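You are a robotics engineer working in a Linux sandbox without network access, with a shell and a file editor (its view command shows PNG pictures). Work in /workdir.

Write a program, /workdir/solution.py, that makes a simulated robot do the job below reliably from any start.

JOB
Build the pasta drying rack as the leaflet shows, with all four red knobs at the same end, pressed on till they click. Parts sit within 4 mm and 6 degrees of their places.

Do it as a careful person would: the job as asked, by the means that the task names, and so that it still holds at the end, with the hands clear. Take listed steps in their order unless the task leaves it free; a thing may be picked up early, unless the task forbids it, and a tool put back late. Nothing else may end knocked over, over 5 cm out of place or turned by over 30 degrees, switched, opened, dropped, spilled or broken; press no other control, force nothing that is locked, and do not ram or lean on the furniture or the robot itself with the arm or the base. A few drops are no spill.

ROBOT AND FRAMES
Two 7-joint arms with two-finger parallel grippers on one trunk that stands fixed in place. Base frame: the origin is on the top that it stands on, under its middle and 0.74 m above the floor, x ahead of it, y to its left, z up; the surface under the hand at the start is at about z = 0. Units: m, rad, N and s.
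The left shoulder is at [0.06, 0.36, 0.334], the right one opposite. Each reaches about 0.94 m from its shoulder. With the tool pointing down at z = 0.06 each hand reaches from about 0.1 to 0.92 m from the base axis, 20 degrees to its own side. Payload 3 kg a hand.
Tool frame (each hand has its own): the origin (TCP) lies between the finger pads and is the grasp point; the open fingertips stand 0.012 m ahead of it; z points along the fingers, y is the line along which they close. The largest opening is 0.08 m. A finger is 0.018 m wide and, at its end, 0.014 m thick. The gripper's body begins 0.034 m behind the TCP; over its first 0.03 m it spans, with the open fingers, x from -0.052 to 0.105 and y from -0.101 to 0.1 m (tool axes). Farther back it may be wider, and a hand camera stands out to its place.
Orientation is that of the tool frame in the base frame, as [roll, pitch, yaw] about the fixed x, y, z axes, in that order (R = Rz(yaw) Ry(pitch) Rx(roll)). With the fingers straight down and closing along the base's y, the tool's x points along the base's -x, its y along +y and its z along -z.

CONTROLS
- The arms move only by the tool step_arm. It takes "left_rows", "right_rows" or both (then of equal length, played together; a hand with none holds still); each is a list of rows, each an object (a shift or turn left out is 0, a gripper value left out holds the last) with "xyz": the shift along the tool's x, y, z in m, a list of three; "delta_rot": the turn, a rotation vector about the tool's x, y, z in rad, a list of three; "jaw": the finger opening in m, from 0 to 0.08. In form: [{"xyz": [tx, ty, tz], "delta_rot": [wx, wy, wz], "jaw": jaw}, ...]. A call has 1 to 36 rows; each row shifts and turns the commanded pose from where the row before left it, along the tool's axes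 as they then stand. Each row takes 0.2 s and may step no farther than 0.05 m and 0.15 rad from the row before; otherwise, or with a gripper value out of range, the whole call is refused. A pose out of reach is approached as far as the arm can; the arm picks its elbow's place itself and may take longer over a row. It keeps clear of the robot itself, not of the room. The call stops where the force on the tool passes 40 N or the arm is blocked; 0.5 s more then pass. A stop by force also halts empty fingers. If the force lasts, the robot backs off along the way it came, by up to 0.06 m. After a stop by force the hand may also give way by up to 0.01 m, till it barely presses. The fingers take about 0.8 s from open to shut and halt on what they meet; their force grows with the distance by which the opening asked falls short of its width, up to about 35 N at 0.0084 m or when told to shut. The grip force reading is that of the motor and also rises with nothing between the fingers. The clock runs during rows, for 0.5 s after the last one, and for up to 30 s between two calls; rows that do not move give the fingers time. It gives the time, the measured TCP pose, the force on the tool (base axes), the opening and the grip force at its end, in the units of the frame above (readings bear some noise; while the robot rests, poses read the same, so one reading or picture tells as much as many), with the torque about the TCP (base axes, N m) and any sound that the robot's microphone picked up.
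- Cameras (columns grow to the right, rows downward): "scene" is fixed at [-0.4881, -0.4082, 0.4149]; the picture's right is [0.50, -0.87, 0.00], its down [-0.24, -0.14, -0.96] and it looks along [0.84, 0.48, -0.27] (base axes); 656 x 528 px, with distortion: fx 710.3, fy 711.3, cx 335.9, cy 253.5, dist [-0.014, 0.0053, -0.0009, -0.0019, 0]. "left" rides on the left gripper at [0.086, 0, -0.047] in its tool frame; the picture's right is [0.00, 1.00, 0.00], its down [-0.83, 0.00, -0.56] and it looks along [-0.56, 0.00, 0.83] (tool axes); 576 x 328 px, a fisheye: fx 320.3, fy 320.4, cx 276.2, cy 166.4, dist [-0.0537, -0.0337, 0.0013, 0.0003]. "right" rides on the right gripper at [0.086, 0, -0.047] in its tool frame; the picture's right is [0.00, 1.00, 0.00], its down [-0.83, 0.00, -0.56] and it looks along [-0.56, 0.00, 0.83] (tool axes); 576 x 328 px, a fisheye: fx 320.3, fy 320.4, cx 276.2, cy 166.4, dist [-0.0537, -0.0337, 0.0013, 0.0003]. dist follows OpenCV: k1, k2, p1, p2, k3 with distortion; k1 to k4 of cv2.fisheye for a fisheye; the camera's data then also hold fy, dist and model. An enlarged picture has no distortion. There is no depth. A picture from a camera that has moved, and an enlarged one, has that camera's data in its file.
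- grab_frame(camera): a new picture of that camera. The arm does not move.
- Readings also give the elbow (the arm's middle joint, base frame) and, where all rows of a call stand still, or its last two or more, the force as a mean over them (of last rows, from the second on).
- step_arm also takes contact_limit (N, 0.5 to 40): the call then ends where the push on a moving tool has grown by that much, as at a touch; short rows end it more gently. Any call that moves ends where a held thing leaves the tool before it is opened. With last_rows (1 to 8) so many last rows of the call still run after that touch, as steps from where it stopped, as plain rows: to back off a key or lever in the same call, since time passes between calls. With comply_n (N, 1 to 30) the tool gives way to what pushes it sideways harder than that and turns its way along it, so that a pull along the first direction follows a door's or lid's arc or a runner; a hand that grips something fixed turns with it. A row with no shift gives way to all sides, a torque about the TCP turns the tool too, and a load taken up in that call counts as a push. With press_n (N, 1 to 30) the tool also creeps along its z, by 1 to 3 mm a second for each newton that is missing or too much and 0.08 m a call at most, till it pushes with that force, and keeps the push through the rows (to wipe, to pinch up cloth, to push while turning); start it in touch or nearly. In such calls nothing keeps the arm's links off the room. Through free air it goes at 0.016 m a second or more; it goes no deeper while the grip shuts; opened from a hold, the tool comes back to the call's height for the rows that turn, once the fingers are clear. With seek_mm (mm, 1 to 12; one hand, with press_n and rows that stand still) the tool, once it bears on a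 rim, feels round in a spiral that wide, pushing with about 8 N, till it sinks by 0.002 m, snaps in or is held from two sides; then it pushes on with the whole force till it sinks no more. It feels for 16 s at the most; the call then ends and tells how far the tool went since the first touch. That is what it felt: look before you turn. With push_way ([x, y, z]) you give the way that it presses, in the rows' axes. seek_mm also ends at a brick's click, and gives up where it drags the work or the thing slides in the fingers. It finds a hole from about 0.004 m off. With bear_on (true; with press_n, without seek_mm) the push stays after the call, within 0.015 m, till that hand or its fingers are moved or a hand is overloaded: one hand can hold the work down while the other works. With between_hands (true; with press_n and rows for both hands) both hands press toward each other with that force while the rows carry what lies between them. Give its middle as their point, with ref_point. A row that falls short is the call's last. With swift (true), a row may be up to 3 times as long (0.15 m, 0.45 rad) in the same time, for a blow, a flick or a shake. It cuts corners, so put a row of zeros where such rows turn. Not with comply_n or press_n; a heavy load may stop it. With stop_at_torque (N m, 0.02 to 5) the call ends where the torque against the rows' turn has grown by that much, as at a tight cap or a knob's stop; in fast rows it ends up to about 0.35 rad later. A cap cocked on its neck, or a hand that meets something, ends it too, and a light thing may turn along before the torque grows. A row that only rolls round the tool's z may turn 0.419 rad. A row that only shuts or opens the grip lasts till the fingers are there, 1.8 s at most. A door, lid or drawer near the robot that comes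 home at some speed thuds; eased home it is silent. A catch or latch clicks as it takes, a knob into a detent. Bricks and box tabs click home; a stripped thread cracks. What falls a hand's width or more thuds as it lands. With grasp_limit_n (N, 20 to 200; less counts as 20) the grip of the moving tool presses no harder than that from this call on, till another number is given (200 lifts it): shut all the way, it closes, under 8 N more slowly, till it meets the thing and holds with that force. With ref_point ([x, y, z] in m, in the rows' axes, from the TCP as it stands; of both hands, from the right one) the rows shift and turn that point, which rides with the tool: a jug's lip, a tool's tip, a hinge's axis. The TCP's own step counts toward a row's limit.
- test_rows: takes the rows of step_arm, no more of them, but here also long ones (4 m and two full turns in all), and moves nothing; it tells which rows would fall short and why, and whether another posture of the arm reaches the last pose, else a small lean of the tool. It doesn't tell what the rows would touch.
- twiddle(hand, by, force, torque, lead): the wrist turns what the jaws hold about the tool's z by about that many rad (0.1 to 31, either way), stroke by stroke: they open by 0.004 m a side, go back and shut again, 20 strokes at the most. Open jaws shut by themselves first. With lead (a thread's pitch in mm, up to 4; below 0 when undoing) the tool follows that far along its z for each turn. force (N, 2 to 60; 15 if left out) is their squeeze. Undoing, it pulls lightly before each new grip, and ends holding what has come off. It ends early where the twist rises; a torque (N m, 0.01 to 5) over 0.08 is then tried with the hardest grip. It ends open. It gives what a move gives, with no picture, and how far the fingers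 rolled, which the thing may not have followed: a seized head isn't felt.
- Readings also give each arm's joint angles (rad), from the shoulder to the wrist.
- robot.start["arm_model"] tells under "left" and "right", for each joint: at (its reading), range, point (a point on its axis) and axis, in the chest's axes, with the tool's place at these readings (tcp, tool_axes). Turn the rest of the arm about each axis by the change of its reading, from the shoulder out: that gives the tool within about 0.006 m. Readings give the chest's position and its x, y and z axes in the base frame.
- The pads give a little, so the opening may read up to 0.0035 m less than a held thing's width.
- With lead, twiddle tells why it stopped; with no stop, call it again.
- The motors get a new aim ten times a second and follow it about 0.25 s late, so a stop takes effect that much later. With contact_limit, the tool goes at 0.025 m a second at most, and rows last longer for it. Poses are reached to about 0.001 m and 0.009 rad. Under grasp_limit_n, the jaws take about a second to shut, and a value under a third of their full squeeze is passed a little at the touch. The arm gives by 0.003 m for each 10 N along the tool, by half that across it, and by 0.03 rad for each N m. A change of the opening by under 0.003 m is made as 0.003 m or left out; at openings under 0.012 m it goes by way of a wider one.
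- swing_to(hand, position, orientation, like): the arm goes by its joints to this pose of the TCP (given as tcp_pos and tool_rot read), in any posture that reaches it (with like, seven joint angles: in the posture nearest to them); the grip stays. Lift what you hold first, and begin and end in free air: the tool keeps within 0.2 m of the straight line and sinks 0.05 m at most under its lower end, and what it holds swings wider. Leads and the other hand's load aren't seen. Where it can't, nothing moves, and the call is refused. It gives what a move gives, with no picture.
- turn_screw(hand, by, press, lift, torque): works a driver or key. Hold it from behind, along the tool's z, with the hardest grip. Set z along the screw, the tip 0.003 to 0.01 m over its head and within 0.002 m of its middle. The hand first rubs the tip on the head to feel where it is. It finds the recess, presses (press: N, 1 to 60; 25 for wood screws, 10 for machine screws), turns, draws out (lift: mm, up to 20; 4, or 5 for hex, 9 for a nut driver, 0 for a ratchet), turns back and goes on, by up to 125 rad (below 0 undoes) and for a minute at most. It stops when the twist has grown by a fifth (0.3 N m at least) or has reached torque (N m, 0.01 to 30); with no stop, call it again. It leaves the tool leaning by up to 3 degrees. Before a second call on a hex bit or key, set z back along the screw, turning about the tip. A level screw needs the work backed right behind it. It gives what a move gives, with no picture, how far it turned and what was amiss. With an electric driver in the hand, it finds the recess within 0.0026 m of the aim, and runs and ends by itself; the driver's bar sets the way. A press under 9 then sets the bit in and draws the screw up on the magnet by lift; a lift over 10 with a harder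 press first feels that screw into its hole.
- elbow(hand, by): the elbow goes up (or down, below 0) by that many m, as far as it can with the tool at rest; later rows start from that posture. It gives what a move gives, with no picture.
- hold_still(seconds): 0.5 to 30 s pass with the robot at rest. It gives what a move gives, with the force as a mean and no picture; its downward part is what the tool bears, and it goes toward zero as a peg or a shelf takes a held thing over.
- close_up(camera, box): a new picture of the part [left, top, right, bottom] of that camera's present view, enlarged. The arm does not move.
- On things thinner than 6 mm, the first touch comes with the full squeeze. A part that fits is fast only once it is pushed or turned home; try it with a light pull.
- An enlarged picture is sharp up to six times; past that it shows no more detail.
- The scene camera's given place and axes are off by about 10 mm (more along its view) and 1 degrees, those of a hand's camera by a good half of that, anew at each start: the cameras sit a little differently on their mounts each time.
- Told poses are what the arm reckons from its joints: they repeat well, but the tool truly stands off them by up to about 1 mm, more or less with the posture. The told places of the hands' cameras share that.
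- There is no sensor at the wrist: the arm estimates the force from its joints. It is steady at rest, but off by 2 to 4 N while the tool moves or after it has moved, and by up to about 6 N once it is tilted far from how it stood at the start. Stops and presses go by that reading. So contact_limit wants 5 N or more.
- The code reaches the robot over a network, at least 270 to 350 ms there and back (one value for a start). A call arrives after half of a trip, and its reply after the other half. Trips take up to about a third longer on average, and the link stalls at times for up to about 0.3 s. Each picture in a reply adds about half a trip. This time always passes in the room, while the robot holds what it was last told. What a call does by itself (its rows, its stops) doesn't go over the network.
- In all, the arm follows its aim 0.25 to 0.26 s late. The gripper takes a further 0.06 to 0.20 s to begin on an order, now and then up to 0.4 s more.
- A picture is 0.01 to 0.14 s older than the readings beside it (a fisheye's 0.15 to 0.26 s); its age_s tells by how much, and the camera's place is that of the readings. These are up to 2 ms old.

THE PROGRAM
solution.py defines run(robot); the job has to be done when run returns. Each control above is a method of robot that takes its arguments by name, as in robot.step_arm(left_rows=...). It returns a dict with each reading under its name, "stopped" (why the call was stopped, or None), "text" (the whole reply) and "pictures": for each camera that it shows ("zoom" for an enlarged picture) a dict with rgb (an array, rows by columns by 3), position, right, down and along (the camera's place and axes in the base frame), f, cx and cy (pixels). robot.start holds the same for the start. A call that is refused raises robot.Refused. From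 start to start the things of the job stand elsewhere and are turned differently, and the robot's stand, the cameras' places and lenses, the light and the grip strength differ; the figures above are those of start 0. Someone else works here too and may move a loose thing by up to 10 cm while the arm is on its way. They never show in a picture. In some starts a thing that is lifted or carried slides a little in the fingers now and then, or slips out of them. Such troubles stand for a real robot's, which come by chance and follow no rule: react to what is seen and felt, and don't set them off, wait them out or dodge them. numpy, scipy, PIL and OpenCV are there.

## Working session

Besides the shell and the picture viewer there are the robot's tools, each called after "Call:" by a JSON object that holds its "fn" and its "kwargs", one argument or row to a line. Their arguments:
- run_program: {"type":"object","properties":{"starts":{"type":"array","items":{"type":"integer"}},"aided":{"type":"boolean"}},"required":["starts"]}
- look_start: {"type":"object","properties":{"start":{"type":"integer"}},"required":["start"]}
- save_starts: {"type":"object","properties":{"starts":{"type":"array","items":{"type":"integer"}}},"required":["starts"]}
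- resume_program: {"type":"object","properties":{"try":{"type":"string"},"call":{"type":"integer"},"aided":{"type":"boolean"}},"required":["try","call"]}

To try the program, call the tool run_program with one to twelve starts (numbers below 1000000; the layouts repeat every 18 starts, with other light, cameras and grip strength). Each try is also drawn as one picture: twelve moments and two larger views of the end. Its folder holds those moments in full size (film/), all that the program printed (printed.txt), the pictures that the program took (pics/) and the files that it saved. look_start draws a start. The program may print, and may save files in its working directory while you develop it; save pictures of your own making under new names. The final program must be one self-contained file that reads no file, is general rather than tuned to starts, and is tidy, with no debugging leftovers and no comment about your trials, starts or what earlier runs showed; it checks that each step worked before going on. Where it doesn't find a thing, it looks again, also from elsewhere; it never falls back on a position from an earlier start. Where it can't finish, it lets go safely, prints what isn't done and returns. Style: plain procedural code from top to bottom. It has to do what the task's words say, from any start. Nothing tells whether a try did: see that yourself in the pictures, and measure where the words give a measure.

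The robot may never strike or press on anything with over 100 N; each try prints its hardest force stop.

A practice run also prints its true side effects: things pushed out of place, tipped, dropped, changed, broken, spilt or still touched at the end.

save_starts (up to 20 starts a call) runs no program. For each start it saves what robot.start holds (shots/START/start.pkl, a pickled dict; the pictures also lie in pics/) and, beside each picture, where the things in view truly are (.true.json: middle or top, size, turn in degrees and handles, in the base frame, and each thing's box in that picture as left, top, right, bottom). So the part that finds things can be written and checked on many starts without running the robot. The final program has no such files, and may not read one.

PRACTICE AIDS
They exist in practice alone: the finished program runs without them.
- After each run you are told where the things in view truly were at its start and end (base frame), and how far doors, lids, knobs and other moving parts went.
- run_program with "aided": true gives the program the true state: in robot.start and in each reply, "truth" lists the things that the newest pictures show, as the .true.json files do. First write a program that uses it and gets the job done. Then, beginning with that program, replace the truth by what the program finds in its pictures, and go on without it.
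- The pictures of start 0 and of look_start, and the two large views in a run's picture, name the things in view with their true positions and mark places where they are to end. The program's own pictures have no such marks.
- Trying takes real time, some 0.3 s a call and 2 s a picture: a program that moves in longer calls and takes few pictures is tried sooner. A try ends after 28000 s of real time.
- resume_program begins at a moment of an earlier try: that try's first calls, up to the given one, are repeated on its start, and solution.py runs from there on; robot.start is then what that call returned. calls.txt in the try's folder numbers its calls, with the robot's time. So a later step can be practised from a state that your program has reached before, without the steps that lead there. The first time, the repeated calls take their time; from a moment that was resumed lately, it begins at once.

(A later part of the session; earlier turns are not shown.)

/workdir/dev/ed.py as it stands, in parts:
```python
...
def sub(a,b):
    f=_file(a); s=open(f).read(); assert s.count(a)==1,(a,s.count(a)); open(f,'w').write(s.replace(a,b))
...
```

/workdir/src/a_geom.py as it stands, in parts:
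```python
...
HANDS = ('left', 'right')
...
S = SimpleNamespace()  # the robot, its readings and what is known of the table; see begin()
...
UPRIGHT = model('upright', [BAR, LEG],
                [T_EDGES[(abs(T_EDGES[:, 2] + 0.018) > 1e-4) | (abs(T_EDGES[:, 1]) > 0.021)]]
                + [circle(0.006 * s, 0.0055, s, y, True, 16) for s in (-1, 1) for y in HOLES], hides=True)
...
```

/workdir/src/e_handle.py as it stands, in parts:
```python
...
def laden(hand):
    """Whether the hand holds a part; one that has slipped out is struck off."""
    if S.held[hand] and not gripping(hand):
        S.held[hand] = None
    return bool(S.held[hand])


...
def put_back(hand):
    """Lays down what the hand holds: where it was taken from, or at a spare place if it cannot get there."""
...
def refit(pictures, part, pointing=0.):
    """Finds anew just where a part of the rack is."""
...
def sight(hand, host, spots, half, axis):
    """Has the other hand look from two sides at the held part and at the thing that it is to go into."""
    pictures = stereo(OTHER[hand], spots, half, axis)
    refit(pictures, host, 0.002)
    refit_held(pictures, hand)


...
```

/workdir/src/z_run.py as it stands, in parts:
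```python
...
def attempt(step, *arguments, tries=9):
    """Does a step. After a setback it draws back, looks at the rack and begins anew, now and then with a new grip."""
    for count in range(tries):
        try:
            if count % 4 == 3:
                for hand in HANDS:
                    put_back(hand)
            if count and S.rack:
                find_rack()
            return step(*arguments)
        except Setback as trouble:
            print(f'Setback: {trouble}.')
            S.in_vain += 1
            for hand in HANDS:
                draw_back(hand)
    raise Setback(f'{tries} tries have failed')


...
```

```bash
cd /workdir && cat src/f_base.py src/g_upright.py
```

```text
# ---------------------------------------------------------------- step 1: the base

RIB_WIDTH, RIB_GRIP = 0.064, 0.0133


def clutter():
    """Points (x, y) of all that stands round the base."""
    picture = look_down('right', (0.3, 0.09, 0), 0.39, 0.55)
    covered = cv2.morphologyEx((redness(picture) > 0.17).astype(np.uint8), cv2.MORPH_OPEN, np.ones((5, 5)))
    own = project(picture, apply(inv(picture.pose) @ S.base.pose, BASE.skin * (1.05, 1.1, 1)))
    cv2.fillConvexPoly(covered, cv2.convexHull(own.astype(np.int32)), 0)
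    pixels = np.vstack([np.argwhere(covered > cv2.erode(covered, None))[::3], 12 * np.argwhere(covered[::12, ::12])])
    points = [on_plane(picture, pixels[:, ::-1], BOARD)]
    points += [apply(thing.pose, thing.shape.edges[::3, :3]) for thing in S.things if thing is not S.base]
    points += [circle(0, 0.085, 1, count=60)[:, [1, 2, 0]] + S.arm[hand].points[0] * (1, 1, 0) for hand in HANDS]
    points = np.vstack(points + [circle(0, 0.05, 1)[:, [1, 2, 0]]])
    return points[points[:, 2] < 0.06, :2]


def crowding(obstacles, places):
    """For the base at each of the places (x, y, yaw): near 0 if it stands well clear, over 1 if it touches."""
    local = (obstacles @ (1, 1j) - (places[:, :2] @ (1, 1j))[:, None]) * np.exp(-1j * np.radians(places[:, 2:]))
    return np.exp(-np.maximum(abs(local.real) - 0.125, abs(local.imag) - 0.06).min(1) / 0.005)


def base_ways(obstacles, pose):
    """Ways, the best first, on which the base can slide and turn to lie crosswise between the hands."""
    wish = (min([0.37] + [leaflet.pose[0, 3] - 0.095 for leaflet in loose(LEAFLET)]), 0.06, -90)
    goals = np.array(list(product(np.arange(0.29, 0.42, 0.01), np.arange(-0.05, 0.25, 0.005), range(-100, -79, 5))))
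    feed = goals[:, 0] - 0.33 * np.cos(np.radians(goals[:, 2]))  # how far ahead the left hand starts a rod
    awkward = abs(goals - wish) @ (0.6, 0.05, 0.0003) + 0.5 * abs(feed - wish[0])
    crowded = np.hstack([crowding(obstacles, some) for some in np.array_split(goals, 30)])
    goal = goals[np.argmin(crowded ** 2 + 0.2 * crowded + awkward)]
    start, ways = np.r_[pose[:2, 3], yaw_of(pose) % 180 - 180], []
    for x, y, yaw in product(np.arange(0.16, 0.42, 0.02), np.arange(-0.04, 0.24, 0.007), goal[2] + (0, 180, -180)):
        stops = np.array([start, (x, y, start[2]), (x, y, yaw), (*goal[:2], yaw)])
        ways.append(np.vstack([np.linspace(a, b, 2 + int(norm((b - a) * (100, 100, 0.25))))
                               for a, b in zip(stops, stops[1:])]))
    return sorted(ways, key=lambda way: crowding(obstacles, way).sum() + 0.003 * len(way))


def set_base():
    """Takes the base by its ribs and sets it where the rods can run from the left hand to the right."""
    hand = 'right'
    S.base = next_loose(hand, BASE)
    obstacles = clutter()
    for tilt, way, heading in product((0, 15, -15, 30, -30), base_ways(obstacles, S.base.pose)[:80], (180, 0)):
        height = BASE_TOP + RIB_GRIP + 0.001 * bool(tilt)
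        poses = [downward((x, y, height), yaw + heading, tilt) for x, y, yaw in way]
        above = frame(UP) @ poses[0]
        if reachable(hand, [above] + poses[::3], OPEN, apart=[S.base], margin=0.01) and route(hand, above, OPEN):
            break
    else:
        raise Setback('there is no room to turn the base')
    lift = 0.005 + BOARD * (crowding(obstacles, way).max() > 0.2)  # where it is tight, over the boards' edges
    close_on(hand, S.base, inv(S.base.pose) @ poses[0], RIB_WIDTH, OPEN)
    grasp = inv(S.base.pose) @ tool(hand)
    slide(hand, (0, 0, lift), step=0.003)
    arrived = move(hand, *[shift(z=lift) @ pose for pose in poses], step=0.012, spin=0.08, contact_limit=10)
    if opening(hand) > RIB_WIDTH - 0.004:
        slide(hand, (0, 0, -lift), step=0.003)
    S.base.pose = crosswise(tool(hand) @ inv(grasp))
    let_go(hand, OPEN, (0, 0, 0.06))
    require(arrived, 'the base did not follow the hand')
    for hand in ('right', 'left'):
        park(OTHER[hand])
        calibrate_on_base(hand)
    enlist(S.base, 0)



def rack_views(half):
    """Pictures of the rack from the front left and the front right."""
    middle, pictures = apply(S.base.pose, (0, 0, 0.065)) + 0.2 * sidestep(), []
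    for hand in HANDS:
        park(OTHER[hand])
        stations = [(-h * SIDE[hand], e, d) for e in (55, 65, 75) for h in (30, 45, 15, 60) for d in (0.34, 0.42)]
        pictures.append(look(hand, middle, half, stations))
    return pictures


def inspect():
    """Makes sure that the fitted parts are there, finds just where, and gives the pictures."""
    pictures = rack_views(0.19)
    for part in S.rack.values():
        if part.shape is not TRAY:
            refit(pictures, part, 0.003 * (part is S.base))
    return pictures


# ---------------------------------------------------------------- step 2: the uprights

def upright_place(x, rise=0., lean=0., yaw=0.):
    return S.base.pose @ shift(x, 0, rise - SLOT_DEPTH) @ turn('y', lean) @ turn('z', yaw) @ shift(z=POST)


def bar_grasps(lowest):
    """Grasps on an upright's bar, down to that height as far as the hand's body allows."""
    tools = [downward((0, 0, 0), 90, tilt) for tilt in (0, 10, 15, 20, 25, 30)]
    return [(way @ shift(z=max(lowest, 0.021 - apply(pose, BODY_SKIN)[:, 2].min())) @ pose, 0.012, 0.034)
            for pose in tools for way in EITHER_WAY]


def flat_grasps(spots, tilts):
    """Grasps on an upright that lies on its face, at spots (along the bar, down the leg), across the bar or the leg."""
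    widths = {spot: 0.036 if spot[0] else 0.04 for spot in spots}
    return [(side @ inv(FLAT) @ downward((along, -down, 0.009), 0 if along else 90, tilt) @ way, width, width + 0.014)
            for ((along, down), width), tilt, side, way in product(widths.items(), tilts, EITHER_WAY, EITHER_WAY)]


def fit_upright(x):
    hand = 'right'
    on_leg, on_bar = [(0, 0.04 + 0.03 * n) for n in range(4)], [(along, 0) for along in (0.04, -0.04, 0.07, -0.07)]
    grasps = bar_grasps(-0.009) + flat_grasps(on_leg[:2], (35, 20, 0))
    anyhow = flat_grasps(on_leg + on_bar, (0, 25, -25))
    fetch(hand, UPRIGHT, [upright_place(x, HOVER), upright_place(x)], grasps, EITHER_WAY, anyhow)
    carry(hand, upright_place(x, SLOT_DEPTH + 0.03))
    sight(hand, S.base, [apply(S.base.pose, (x, 0, z)) for z in (0.003, 0.06)], 0.13, (0, 0, 1))
    entered = steer(hand, [upright_place(x, SLOT_DEPTH + rise) for rise in (0.014, 0.008, 0.003, -0.006)])
    require(entered, 'the upright missed its slot')
    slide(hand, (0, 0, upright_place(x)[2, 3] - held_pose(hand)[2, 3] - 0.001), step=0.003, contact_limit=12)
    if not sits(held_pose(hand), upright_place(x)):
        refit_held([snap('left', apply(held_pose(hand), UPRIGHT.middle), 0.15)], hand)
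    require(held_pose(hand)[2, 3] < upright_place(x, 0.003)[2, 3], 'the upright did not go down its slot')
    upright = note(UPRIGHT, upright_place(x))
    let_go(hand, S.held[hand].jaw, -HOVER * tool(hand)[:3, 2])
    refit([snap('left', apply(upright.pose, UPRIGHT.middle), 0.15)], upright)
    enlist(upright, x)


# ---------------------------------------------------------------- step 3: the tray

TRAY_GRIP = 0.0265  # held this far off its middle, the hand and its camera fit between the uprights


def tray_grasps(spots, tilts):
    """Grasps across the tray at these spots along it, high enough for the fingers to clear the base's ribs."""
    return [(way @ downward((x, 0, 0.018), 0, tilt), 0.05, 0.068) for tilt, x, way in product(tilts, spots, EITHER_WAY)]


def reach_between(hand, x, height):
    """Takes the hand down between the uprights, as near to x on the base as there is room."""
    x = np.sign(x) * np.clip(abs(x), TRAY_GRIP - 0.004, TRAY_GRIP + 0.004)
    down = S.base.pose @ downward((x, 0, height), 90 - 90 * np.sign(x))
    arrived = travel(hand, shift(z=0.17) @ down) and move(hand, shift(z=0.02) @ down, contact_limit=10)
    require(arrived, 'the way down between the uprights is blocked')
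    move(hand, down, step=0.003, contact_limit=10)


def fit_tray():
    """Lays the tray between the base's ribs, and shifts it along them as long as it is off their middle."""
    hand, above = 'right', shift(z=0.17) @ S.base.pose
    grasps = tray_grasps([TRAY_GRIP + 0.002 * n for n in sorted(range(-9, 10), key=abs)], (0,))
    anyhow = tray_grasps((0, 0.025, -0.025, 0.05, -0.05), (0, 20, -20, 35, -35))
    fetch(hand, TRAY, [above], grasps, EITHER_WAY, anyhow)
    carry(hand, above)
    x, _, height = inv(S.held[hand].pose)[:3, 3]
    reach_between(hand, x, height)
    check_grip(hand)
    tray = note(TRAY, held_pose(hand))
    for left_to_go in range(4, -1, -1):
        let_go(hand, 0.068, (0, 0, 0.18))
        refit(inspect(), tray)
        if sits(tray.pose, S.base.pose, 0.002):
            return enlist(tray, 0)
        require(left_to_go, 'the tray is off its place')
        off = np.clip((inv(S.base.pose) @ tray.pose)[:3, 3], (-0.008, -0.002, 0), (0.008, 0.002, 0.003))
        reach_between(hand, np.sign(x) * TRAY_GRIP + off[0] / 2, 0.02)
        set_jaw(hand, 0)
        slide(hand, -S.base.pose[:3, :3] @ off, step=0.002)
        tray.pose = tray.pose @ frame(-off)


# ---------------------------------------------------------------- step 4: the rods

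SPAN = 2 * SLOT_X + 0.012  # over the outer faces of the uprights
TIP = (SHAFT, 0, 0)
BALANCE = 0.07  # drawn back this far, a rod rests in the first upright by itself


def rod_place(y, back=0.):
    """A rod's pose in the holes at y of both uprights, drawn back by that much from where it is to end."""
    start, end = (apply(inv(S.base.pose) @ S.rack['upright', x].pose, (0, y, 0)) for x in (-SLOT_X, SLOT_X))
    along = unit(end - start)
    side = unit(np.cross((0, 0, 1), along))
    return S.base.pose @ frame(start - (start[0] + SPAN / 2 + back) * along, np.c_[along, side, np.cross(along, side)])


def hole_place(x, y):
    """The mouth of the hole at y in the upright at x, with its x along the rod that is to go in."""
    return frame(apply(S.rack['upright', x].pose, (-0.006, y, 0)), rod_place(y)[:3, :3])


def depth_in_hole(x, y):
    """How far the held rod's tip lies beyond a hole's mouth, by a new picture of the upright."""
    refit([snap('right', apply(hole_place(x, y), (0.013, 0, 0)), 0.11)], S.rack['upright', x])
    return apply(inv(hole_place(x, y)) @ held_pose('left'), TIP)[0]


def enter_hole(x, y):
    """Puts the held rod's tip into an upright's hole; stirs it round a little if it only pushes the upright away."""
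    hand, upright = 'left', S.rack['upright', x]

    def places(*depths):
        return [hole_place(x, y) @ shift(depth - SHAFT) for depth in depths]

    too_near = apply(inv(hole_place(x, y)) @ held_pose(hand), TIP)[0] + 0.02
    if too_near > 0:
        steer(hand, [held_pose(hand) @ shift(-too_near)])
    steer(hand, places(-0.025))
    sight(hand, upright, apply(hole_place(x, y), [(-0.03, 0, 0), (0.013, 0, 0)]), 0.11, upright.pose[:3, 0])
    lean = apply(inv(upright_place(x)) @ upright.pose, (0, y, 0))[0]
    steer(hand, places(-0.017, -0.01, -0.005, -0.003, -0.0015))
    outside, axes = S.aim[hand], rod_place(y)[:3, :3]
    for depth, radius, count in ((0.013, 0, 1), (0.014, 0.001, 8), (0.016, 0.002, 12)):
        ways = circle(depth - lean, radius, 1, count=count)[:, :3] @ axes.T
        move(hand, *(frame(way) @ outside for way in (*ways, ways.mean(0))), step=0.0015, contact_limit=8)
        if depth_in_hole(x, y) > 0.004:
            return
    move(hand, outside, step=0.003)
    raise Setback('the rod missed its hole')


def thread_rod(y):
    """Puts a rod through the first upright as far as it takes to balance, and lets go."""
    hand = 'left'
    by_shaft = round_grasps(0.056, 0.01, (0, 15, 30), (0, 10, -10))
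    by_head = round_grasps(-0.0115, 0.0186, (10, 20, 30, 45, 0), (0, 10, -10))
    anyhow = [grasp for roll, x in product((0, 25, -25), (0.11, 0.185, 0.14, 0.08, 0.025))
              for grasp in round_grasps(x, 0.01, (0, -20, 20, -35, 35), (roll,))]
    stops = [rod_place(y, back) for back in (SHAFT + 0.03, 0.15, BALANCE)]
    fetch(hand, ROD, stops, by_shaft + by_head, rolls(50), anyhow)
    carry(hand, rod_place(y, SHAFT + 0.03))
    enter_hole(-SLOT_X, y)
    steer(hand, [rod_place(y, SHAFT - 0.027)])
    require(depth_in_hole(-SLOT_X, y) > 0.016, 'the rod only pushes the upright')
    require(steer(hand, [rod_place(y, back) for back in (0.17, 0.13, 0.09, BALANCE)]), 'the rod sticks')
    S.threaded = note(ROD, held_pose(hand), fitted=True)
    let_go(hand, 0.03, -0.04 * tool(hand)[:3, 2])


def find_threaded(y):
    """Finds how the threaded rod hangs in the first upright."""
    rod, hole = S.threaded, hole_place(-SLOT_X, y)
    pictures = stereo('right', apply(hole, [(0.04, 0, 0), (0.13, 0, 0)]), 0.15, hole[:3, 0])
    trials = [hole @ turn('y', dip) @ turn('z', yaw) @ shift((inv(hole) @ rod.pose)[0, 3])
              for yaw, dip in sorted(product(range(-8, 9, 2), repeat=2), key=norm)]
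    spread = (0.004, 0.001, 0.001, 0, 0.02, 0.02)
    aimed, _ = best_fit(pictures, ROD, trials, spread, 0.7)
    rod.pose, share = best_fit(pictures, ROD, [aimed @ shift(0.005 * n) for n in range(-4, 5)], spread, 1)
    if share < 0.5:
        forget(rod)
        S.threaded = None
        raise Setback('the rod has come out of the upright')


def lay_fingers(hand, rod, end):
    """Lays the side of the shut fingers against an end of the rod, whose x points into the rack."""
    set_jaw(hand, 0)
    start = end @ shift(-0.028)
    for tilt, spin in product((0, 20, 40), rolls(50)):
        touch = spin @ downward((0, 0, 0), 0, -tilt) @ shift(0.009, 0, -0.009 if tilt else -0.003)
        if reachable(hand, [start @ touch, end @ touch], 0, [rod]) and travel(hand, start @ touch):
            require(move(hand, end @ touch, step=0.004, contact_limit=10), f'the {hand} fingers met something')
            return
    raise Setback(f'the {hand} hand does not get to the end of the rod')


def fit_rod(y):
    """Threads a rod, then takes it anew near its tip, where it can be guided into the second upright."""
    hand = 'left'
    inspect()
    if not (laden(hand) or S.threaded):
        for earlier in HOLES[:HOLES.index(y)]:  # rods work their way back as the uprights rock in their slots
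            lay_fingers(hand, S.rack['rod', earlier], rod_place(earlier, HEAD))
            move(hand, S.haven[hand], step=0.01)
            S.rack['rod', earlier].pose = rod_place(earlier)
    if not S.threaded:
        thread_rod(y)
    find_threaded(y)
    park('right')
    rod = S.threaded
    choice = choose_grasp(hand, rod, rod.pose, round_grasps(0.16, 0.01, (0, 10, 20), (0, 10, -10)),
                          [frame()], [rod_place(y, 0.04), rod_place(y, 0.003)])
    require(choice, 'the threaded rod is out of reach')
    take_hold(hand, rod, choice)
    try:
        enter_hole(SLOT_X, y)
        steer(hand, [rod_place(y, back) for back in (0.008, -0.001)])
    except Setback:
        if gripping(hand):
            steer(hand, [rod_place(y, BALANCE)])
        raise
    finally:
        rod.pose = held_pose(hand)
        let_go(hand, 0.03, (0, 0, HOVER))
    require(sits(rod.pose, rod_place(y), 0.008), 'the rod does not go all the way')
    rod.pose, S.threaded = rod_place(y), None
    enlist(rod, y)


# ---------------------------------------------------------------- step 5: the knobs

KNOB_SEAT = SHAFT - 0.002  # where the middle of a knob that has clicked lies on its rod


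def knob_place(y, back=0.):
    """A knob's pose on its rod, which rests on the bottoms of its holes."""
    return rod_place(y) @ shift(KNOB_SEAT + back, 0, -0.0006)


def slip_knob_on(y):
    """Slips a knob over its rod's tip and lets go, while the left hand backs the rod's head."""
    hand, upright = 'right', S.rack['upright', SLOT_X]
    by_sides = [(downward((0.002, 0, 0.008), 180), 2 * KNOB_RADIUS, 0.0265)]  # just over the rails of its cradle
    upright.pose = upright_place(SLOT_X)  # if it leans outward, the knob will push it back to there
    fetch(hand, KNOB, [knob_place(y, 0.048), knob_place(y, 0.001)], by_sides, rolls(40))
    carry(hand, knob_place(y, 0.048))
    spots = apply(knob_place(y), [(-0.018, 0, 0.02), (0.038, 0, 0)])
    sight(hand, upright, spots, 0.11, rod_place(y)[:3, 0])
    lay_fingers('left', S.rack['rod', y], rod_place(y, HEAD))
    S.heard = []
    steer(hand, [knob_place(y, back) for back in (0.028, 0.02, 0.014, 0.008, 0.0005)])
    require(sits(held_pose(hand), knob_place(y), 0.0045), 'the knob does not go over the rod')
    let_go(hand, 0.031, 0.03 * rod_place(y)[:3, 0])


def clicked():
    return any('snap' in sound or 'click' in sound for sound in S.heard)


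def fit_knob(y):
    """Presses a knob on with the right fingers till it clicks; the left ones make up for what they give."""
    if looks_like(inspect()[1], KNOB, knob_place(y, 0.001)):
        lay_fingers('left', S.rack['rod', y], rod_place(y, HEAD))
    else:
        slip_knob_on(y)
    along, stand = rod_place(y)[:3, 0], tool('left')[:3, 3]
    lay_fingers('right', S.rack['rod', y], knob_place(y, KNOB_HALF + 0.002) @ turn('z', 180))
    for _ in range(20):
        give = (stand - tool('left')[:3, 3]) @ along
        slide_both(left=np.clip(give, 0, 0.001) * along, right=-0.0008 * along)
        if clicked() or S.read['stopped'] or force('right') @ along > 33:
            break
    slide_both(12, left=-0.024 * along, right=0.024 * along)
    require(clicked(), 'the knob did not click')
    enlist(note(KNOB, knob_place(y)), y)


# ---------------------------------------------------------------- truing up

def stands_true(within):
    """Whether the uprights and the knobs, and with them the rods, are seen at their places."""
    inspect()
    knob_row = upright_place(KNOB_SEAT - SPAN / 2 - 0.0005)
    return (all(sits(S.rack['upright', x].pose, upright_place(x), within) for x in (-SLOT_X, SLOT_X))
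            and all(sits(S.rack['knob', y].pose, knob_row @ shift(y=y), within) for y in HOLES))


def true_up():
    """Sets the uprights, which have play in their slots, plumb: leans both to their stops and brings them back."""
    hand, upright = 'right', S.rack['upright', SLOT_X]
    if not stands_true(0.0017):
        choice = choose_grasp(hand, upright, upright.pose, bar_grasps(0.018), [frame()], [upright.pose])
        require(choice, 'the upright is out of reach')
        close_on(hand, upright, *choice[:4])
        move(hand, *(upright_place(SLOT_X, lean=lean) @ choice[0] for lean in (2.2, 0)), step=0.001, contact_limit=8)
        let_go(hand, choice[2], (0, 0, HOVER))
        require(stands_true(0.003), 'the rack does not stand true')
```

```bash
cd /workdir && cat src/d_find.py; cat kin.sh res.sh build.sh t
```

```text
# ---------------------------------------------------------------- finding things

BOARD = 0.01
EITHER_WAY = (frame(), turn('z', 180))
FLAT = turn('z', -90) @ turn('y', -90)  # an upright on its face, with its bar along x
# How things may rest: length, width and height of the rectangle that shows from above, and the
# poses that the thing can have under it.
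RESTS = {
    'base': [(0.25, 0.12, BASE_TOP, [frame()])],
    'upright': [(0.17, 0.012, 0.178, [shift(z=-0.018) @ turn('z', 90)]),
                *((0.17, 0.036, 0.016 * n, [shift(z=-0.006) @ way @ FLAT for way in EITHER_WAY]) for n in (1, 2, 3))],
    'tray': [(0.13, 0.05, TRAY_HEIGHT + under, [shift(z=-TRAY_HEIGHT)]) for under in (BOARD, 0, BASE_TOP)],
    'rod': [(SHAFT, 0.01, 0.026, [way @ shift(-SHAFT / 2) for way in EITHER_WAY])],
    'leaflet': [(0.42, 0, 0, EITHER_WAY)]}
REDNESS = {'base': (0.17, 0.7), 'upright': (0.15, 0.7), 'tray': (-0.3, 0.28), 'rod': (0.15, 0.6),
           'knob': (0.75, 4), 'leaflet': (0.07, 0.35)}
LEAST_SCORE = {'base': 0.85, 'upright': 0.67, 'tray': 0.8, 'rod': 0.55, 'knob': 0.5, 'leaflet': 0.6}
LEAST_SHARE = {'base': 0.7, 'upright': 0.55, 'tray': 0.6, 'rod': 0.42, 'knob': 0.55}
COUNT = {'leaflet': 1, 'base': 1, 'upright': 2, 'tray': 1, 'rod': 4, 'knob': 4}
OVERVIEWS = {'left': ((0.38, 0.42), (0.36, 0.22)), 'right': ((0.36, -0.27), (0.31, -0.03))}
SIDESTEPS = ((0, 0), (0.06, 0.09), (0.03, -0.12), (-0.07, 0.02))


def redness(picture):
    """How much redder than the table each pixel is; a hand's first overview gives the table's colour."""
    rgb = cv2.GaussianBlur(picture.rgb, (0, 0), 1) + 4
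    ratio = np.log(rgb[..., 0] / rgb[..., 1])
    return ratio - S.table.setdefault(picture.hand, np.percentile(ratio, 30))


def on_plane(picture, pixels, height):
    """Where the lines of sight through these pixels meet the level plane at that height."""
    rays = np.c_[(np.reshape(pixels, (-1, 2)) - picture.centre) / picture.f, np.ones(np.size(pixels) // 2)]
    rays, eye = rays @ picture.pose[:3, :3].T, picture.pose[:3, 3]
    return eye + rays * (height - eye[2]) / np.minimum(rays[:, 2:], -1e-3)


def rectangles(picture, length, width, height, cell=0.0016):
    """Scores and level poses of the rectangles of that size, at that height, whose sides show best."""
    middle = on_plane(picture, picture.centre, height)[0]
    size = int(np.clip(1.25 * norm(middle - picture.pose[:3, 3]) * len(picture.rgb) / picture.f / cell, 50, 600))
    lens = np.array([[picture.f, 0, picture.centre[0]], [0, picture.f, picture.centre[1]], [0, 0, 1]])
    grid = cell * np.array([[1, 0, -size / 2], [0, 1, -size / 2], [0, 0, 0], [0, 0, 1 / cell]])
    rgb = cv2.GaussianBlur(picture.rgb, (0, 0), 0.5 * len(picture.rgb) / size)

    def sides(across, along, run, apart):
        edge = cv2.dilate(across / (across + 2 * along + 25), np.ones((3, 1)))
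        edge = cv2.blur(edge, (int(run / cell) | 1, 1), borderType=cv2.BORDER_CONSTANT)
        edge = np.pad(edge, ((round(apart / cell / 2),) * 2, (0, 0)))
        return np.sqrt(abs(edge[-size:] * edge[:size]))

    peaks = []
    for yaw in np.arange(0, 180, 1.25):
        plane = level(middle, yaw) @ grid
        top = cv2.warpPerspective(rgb, lens @ (inv(picture.pose) @ plane)[:3], (size, size),
                                  flags=cv2.INTER_LINEAR | cv2.WARP_INVERSE_MAP, borderValue=[np.nan] * 3)
        dx, dy = (np.nan_to_num(np.sqrt(cv2.Sobel(top, -1, *order) ** 2 @ np.ones(3, np.float32)))
                  for order in ((1, 0), (0, 1)))
        score = cv2.blur(sides(dy, dx, length, width) * (1 + sides(dx.T, dy.T, width, length).T), (3, 3))
        rows, columns = np.nonzero((score == cv2.dilate(score, np.ones((7, 21)))) & (score > 0.35))
        peaks += [(score[r, c], yaw, (plane @ (c, r, 1))[:3]) for r, c in zip(rows, columns)]
    found = []
    for score, yaw, place in sorted(peaks, key=lambda peak: -peak[0]):
        if len(found) < 14 and all(norm(apply(inv(pose), place) * (0.4, 1, 0)) > 0.006 for _, pose in found):
            found.append((score, level(place, yaw)))
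    return found


def red_spots(picture, height):
    """Places of knob-sized red spots that are no part of a larger pattern."""
    scale = picture.f / norm(on_plane(picture, picture.centre, height)[0] - picture.pose[:3, 3])

    def blobs(mask, bridge):
        mask = cv2.morphologyEx(mask.astype(np.uint8), cv2.MORPH_CLOSE, np.ones((int(bridge * scale) | 1,) * 2))
        _, labels, stats, middles = cv2.connectedComponentsWithStats(mask)
        return labels, stats[:, cv2.CC_STAT_AREA] / (2 * KNOB_RADIUS * scale) ** 2, middles

    red = redness(picture) > REDNESS['knob'][0]
    labels, areas, _ = blobs(red, 0.024)
    _, areas, middles = blobs(red & (areas[labels] < 5), 0.005)
    inside = np.minimum(middles, len(red) - middles).min(1) > 0.035 * scale
    return on_plane(picture, middles[inside & (areas > 0.45) & (areas < 2.2)], height)


def guesses(picture, shape):
    """Scores and rough poses at which the picture may show a thing of this shape."""
    if shape is KNOB:
        lies = [turn('z', yaw) for yaw in range(0, 360, 30)] + [turn('y', 90), turn('y', -90)]
        return [(1, frame(place) @ lie) for under in (BOARD, 0)
                for place in red_spots(picture, KNOB_RADIUS + under) for lie in lies]
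    if shape is LEAFLET:
        silhouette = 1000 * np.clip(redness(picture), 0.03, 0.09).astype(np.float32)
        picture = SimpleNamespace(**{**vars(picture), 'rgb': np.dstack([silhouette] * 3)})
    return [(score, top @ lie) for *rectangle, lies in RESTS[shape.name]
            for score, top in rectangles(picture, *rectangle) for lie in lies]


def in_own_axes(pose, spread):
    """A spread given in the base frame's axes, as locate() takes it."""
    return np.sqrt(np.reshape(spread, (2, 3)) ** 2 @ pose[:3, :3] ** 2).ravel()


def looks_like(picture, shape, pose):
    """Whether most of a thing at this pose would be in sight, and its colour shows there."""
    points = apply(pose, shape.core)
    pixels = np.rint(project(picture, apply(inv(picture.pose), points))).astype(int)
    seen = ((pixels >= 0) & (pixels < len(picture.rgb))).all(1) & in_sight(picture.pose, points, picture.hands)
    low, high = REDNESS[shape.name]
    return seen.mean() > 0.6 and low < np.median(redness(picture)[pixels[seen, 1], pixels[seen, 0]]) < high


def vacant(shape, pose):
    """Whether there is room on the table for a thing at this pose."""
    into, half = placed_blocks([(thing.shape.blocks, thing.pose) for thing in S.things])
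    depth = (half - abs(in_blocks(into, apply(pose, shape.core)))).min(2).max(0, initial=-1)
    middle = apply(pose, shape.middle)
    on_table = np.minimum(S.table_high - middle, middle - S.table_low)[:2].min() > 0.04 and middle[0] > 0.05
    return on_table and np.mean(depth > -0.002) < 0.2 and depth.max() < 0.007


def detect(pictures, shape):
    """Notes and gives the missing things of this shape, as far as the pictures show them."""
    fits = []
    for picture in pictures:
        for score, guess in guesses(picture, shape):
            if vacant(shape, guess) and looks_like(picture, shape, guess):
                spread = in_own_axes(guess, (0.004, 0.004, 0.002, 0.005, 0.005, 0.2))
                pose, _ = locate([picture], shape, guess, spread, WIDE)
                pose, share = locate([p for p in pictures if p.hand == picture.hand], shape, pose, spread, WIDE)
                fits.append((score * share, pose))
    return [note(shape, pose) for score, pose in sorted(fits, key=lambda item: -item[0])
            if score > LEAST_SCORE[shape.name] and missing(shape) and vacant(shape, pose)]


def missing(shape):
    return sum(thing.shape is shape for thing in S.things) < COUNT[shape.name]


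def loose(shape):
    return [thing for thing in S.things if thing.shape is shape and not thing.fitted]


def table_edge(picture, start, end, outward):
    """How far the table reaches outward: up to the first long straight edge beyond the line from start to end."""
    grid = np.linspace(start, end, 100) + np.arange(0, 0.6, 0.002)[:, None, None] * outward
    pixels = project(picture, apply(inv(picture.pose), grid)).astype(np.float32)
    top = np.log(cv2.remap(cv2.GaussianBlur(picture.rgb, (0, 0), 1), pixels, None, cv2.INTER_LINEAR) + 10)
    share = (norm(top[6:] - top[:-6], axis=2) > 0.16).mean(1)
    return grid[np.argmax(share > 0.8 * share.max()) + 5, 0]


def measure_table(hand):
    """Finds the table's colour and its edges on this hand's side. The arms keep within the edges."""
    side = SIDE[hand]
    redness(look_down(hand, (0.38, 0.36 * side, 0) + sidestep(), 0.39, 0.55))
    picture = snap(hand, (0.42, 0.56 * side, 0), 0.42)
    edge = table_edge(picture, (0.05, 0.5 * side, 0), (0.5, 0.5 * side, 0), (0, side, 0))
    (S.table_high if side > 0 else S.table_low)[1] = edge[1] + 0.01 * side
    if side < 0:
        S.table_high[0] = table_edge(picture, (0.55, -0.5, 0), (0.55, -0.2, 0), (1, 0, 0))[0] + 0.01


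def sidestep():
    """A shift of the place to look from, which is another one after each look in vain."""
    return np.array([*SIDESTEPS[S.in_vain % len(SIDESTEPS)], 0])


def overviews():
    pictures = []
    for hand in HANDS:
        park(OTHER[hand])
        pictures += [look_down(hand, (x, y, 0) + sidestep(), 0.39, 0.55) for x, y in OVERVIEWS[hand]]
    return pictures


def survey(*shapes):
    """Finds the loose things of these shapes afresh; looks from other places too while some are missing."""
    stale = sum(map(loose, shapes), [])
    for _ in range(3):
        pictures = overviews()
        for thing in stale:
            forget(thing)
        for shape in shapes:
            detect(pictures, shape)
        if not any(map(missing, shapes)):
            return
        S.in_vain += 1


def examine(hand, thing):
    """Looks closely at a loose thing from two sides; gives it as it stands now."""
    shape, middle = thing.shape, apply(thing.pose, thing.shape.middle)
    half, distance = shape.radius + 0.04, shape.radius + 0.2
    above = look_down(hand, middle, half, distance)
    forget(thing)
    found = detect([above], shape)
    if not found and looks_like(above, shape, thing.pose):
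        found = [note(shape, thing.pose)]
    require(found, f'the {shape.name} is gone')
    thing = min(found, key=lambda other: norm(apply(other.pose, shape.middle) - middle))
    across = (yaw_of(thing.pose) + 90 * (shape is not ROD)) % 180 - 90
    stations = [(across + side + h, e, distance + d) for e in (55, 70) for h in (0, 25, -25, 50, -50)
                for d in (0, 0.1) for side in (0, 180)]
    middle, core = apply(thing.pose, shape.middle), apply(thing.pose, shape.core)
    stations.sort(key=lambda at: in_sight(viewpoint(hand, middle, *at) @ S.eye[hand], core, [], [thing]).mean() < 0.7)
    pictures = [above, look(hand, middle, half, stations)]
    forget(thing)
    trials = [twist([*middle + 0.008 * rise * unit(above.pose[:3, 3] - middle), 0.14 * roll, 0.14 * pitch, 0])
              @ frame(-middle) @ thing.pose
              for rise, roll, pitch in sorted(product(range(-3, 4), (-1, 0, 1), (-1, 0, 1)), key=norm)]
    trials[1:] = [trial for trial in trials[1:] if vacant(shape, trial)]
    spread = in_own_axes(thing.pose, (0.003, 0.003, 0.005, 0.03, 0.03, 0.1))
    pointing = 0.002 if S.rack else 0.006  # the cameras' tilt is well known only once the base is set
    rough, _ = best_fit(pictures, shape, trials, spread, 0.9, 0.08, pointing=pointing)
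    pose, share = locate(pictures, shape, rough, spread, WIDE, pointing=pointing)
    if shape is ROD or shape is KNOB:
        pose = pose @ turn('x', -np.degrees(np.arctan2(*pose[2, 1:3])))
    require(share > LEAST_SHARE[shape.name] and vacant(shape, pose), f'the {shape.name} is gone')
    return note(shape, pose)

#!/bin/bash
cd /workdir; timeout 570 python3 dev/kin.py "$@" > tmp/kin.txt 2>&1
sed "s/r u\[[^ ]* //g; s/'l:slip_knob_on\/lay_fingers:things': -[012].[0-9], 'l:fit_knob\/slide_both:things': -[012].[0-9]//; s/PRINT The rack is built/OK/; s/l k\[[^ ]*/k/g; s/PUT[^ ]*/P/g" tmp/kin.txt | awk '/^[0-9]/{printf "\n%s",$0;next}{printf "%s",$0}' | cut -c1-480
#!/bin/bash
# usage: res.sh RUN CALL [dev file] : build with the state saved at that call
cd /workdir && ./build.sh $3 && python3 - "$1" "$2" <<'X'
import sys,zlib,base64
b=open('/workdir/runs/%s/state%s.pkl'%tuple(sys.argv[1:3]),'rb').read()
open('/workdir/solution.py','a').write('_N0=%s\n_STATE=%r\n'%(sys.argv[2],base64.b64encode(zlib.compress(b))))
X
#!/bin/bash
# usage: build.sh [dev/xN.py ...]  (always appends the debug wrapper)
cd /workdir && cat src/*.py "$@" dev/dbg.py > solution.py && python3 -m py_compile solution.py && wc -l solution.py
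#!/bin/bash
# usage: t RUN FROM N [width]
./tr.sh "$1" "$2" ${4:-200} | python3 dev/sq.py | sed 's/\(> pick.\{100\}\).*/\1/; s/\(> lay_fingers.\{7\}\).*/\1/; s/,1[23][0-9]\.[0-9]\]0/]0/g' | grep -v CHECKPOINT | sed "s/the force on the tool changed.*got\"//" | grep -v "${5:-^$}" | head -$3
```

```bash
cd /workdir && cat dev/ed.py && python3 - <<'X'
import sys; sys.path.insert(0,'dev')
from ed import *
sub("refit(pictures, host, 0.002)","refit(pictures, host, 0.005)")
sub("""            if count % 4 == 3:
                for hand in HANDS:
                    put_back(hand)
""","""            for hand in HANDS:
                if count % 4 == 3 and laden(hand) and S.held[hand].shape is not UPRIGHT:
                    put_back(hand)
""")
X
grep -n "0.005)" src/e_handle.py | head; ./kin.sh 13; cat tmp/kin.txt | cut -c1-600 | tail -30
```

```text
import re,glob
def _file(a):
    fs=[f for f in sorted(glob.glob('/workdir/src/*.py')) if a in open(f).read()]
    assert len(fs)==1,(a,fs); return fs[0]
def sub(a,b):
    f=_file(a); s=open(f).read(); assert s.count(a)==1,(a,s.count(a)); open(f,'w').write(s.replace(a,b))
def fn(new,name=None):
    name=name or re.search(r'def (\w+)\(',new).group(1)
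    f=_file('\ndef %s('%name); s=open(f).read(); i=s.index('\ndef %s('%name)+1
    m=re.search(r'\n\n\n+(?=\S)|\n*\Z',s[i:]); new=new.strip('\n')
    open(f,'w').write(s[:i]+new+s[i+m.start():] if new else s[:i]+s[i+m.end():])
7:        'tray': (0.003, 0.002, 0.002, 0.02, 0.02, 0.02), 'rod': (0.004, 0.001, 0.001, 0, 0.005, 0.005),
306:    refit(pictures, host, 0.005)

13: 97s 384 calls base [370.  -0. -90.] {}   r t[0,0,0][0,0,180] l r[10,-15,-3][30,0,0] l r[0,-15,0][10,0,0] l r[12,29,-174] r r[0,0,0] P l r[10,0,0][10,0,0] k P PRINT Setback: no knob is where it seemed to be. PRINT Setback: the left hand found no place to look from. PRINT Setback: the left hand found no place to look from. PRINT Setback: the left hand found no place to look from. PRINT Giving up,as 4 tries have failed. Not done: knob 1,knob 2,knob 3,knob 4,truing up. PRINT 
13: 97s 384 calls base [370.  -0. -90.] {}
   r u[0,10,90] r u[0,15,90] r t[0,0,0][0,0,180] l r[10,-15,-3][30,0,0] l r[0,-15,0][10,0,0] l r[12,29,-174] r r[0,0,0] PUT[407,388,27,-92] l r[10,0,0][10,0,0] l k[0,0,0] PUT[180,-40,11,180] PRINT Setback: no knob is where it seemed to be. PRINT Setback: the left hand found no place to look from. PRINT Setback: the left hand found no place to look from. PRINT Setback: the left hand found no place to look from. PRINT Giving up,as 4 tries have failed. Not done: knob 1,knob 2,knob 3,knob 4,truing up. PRINT The left hand is not at its rest: its way is blocked.
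```

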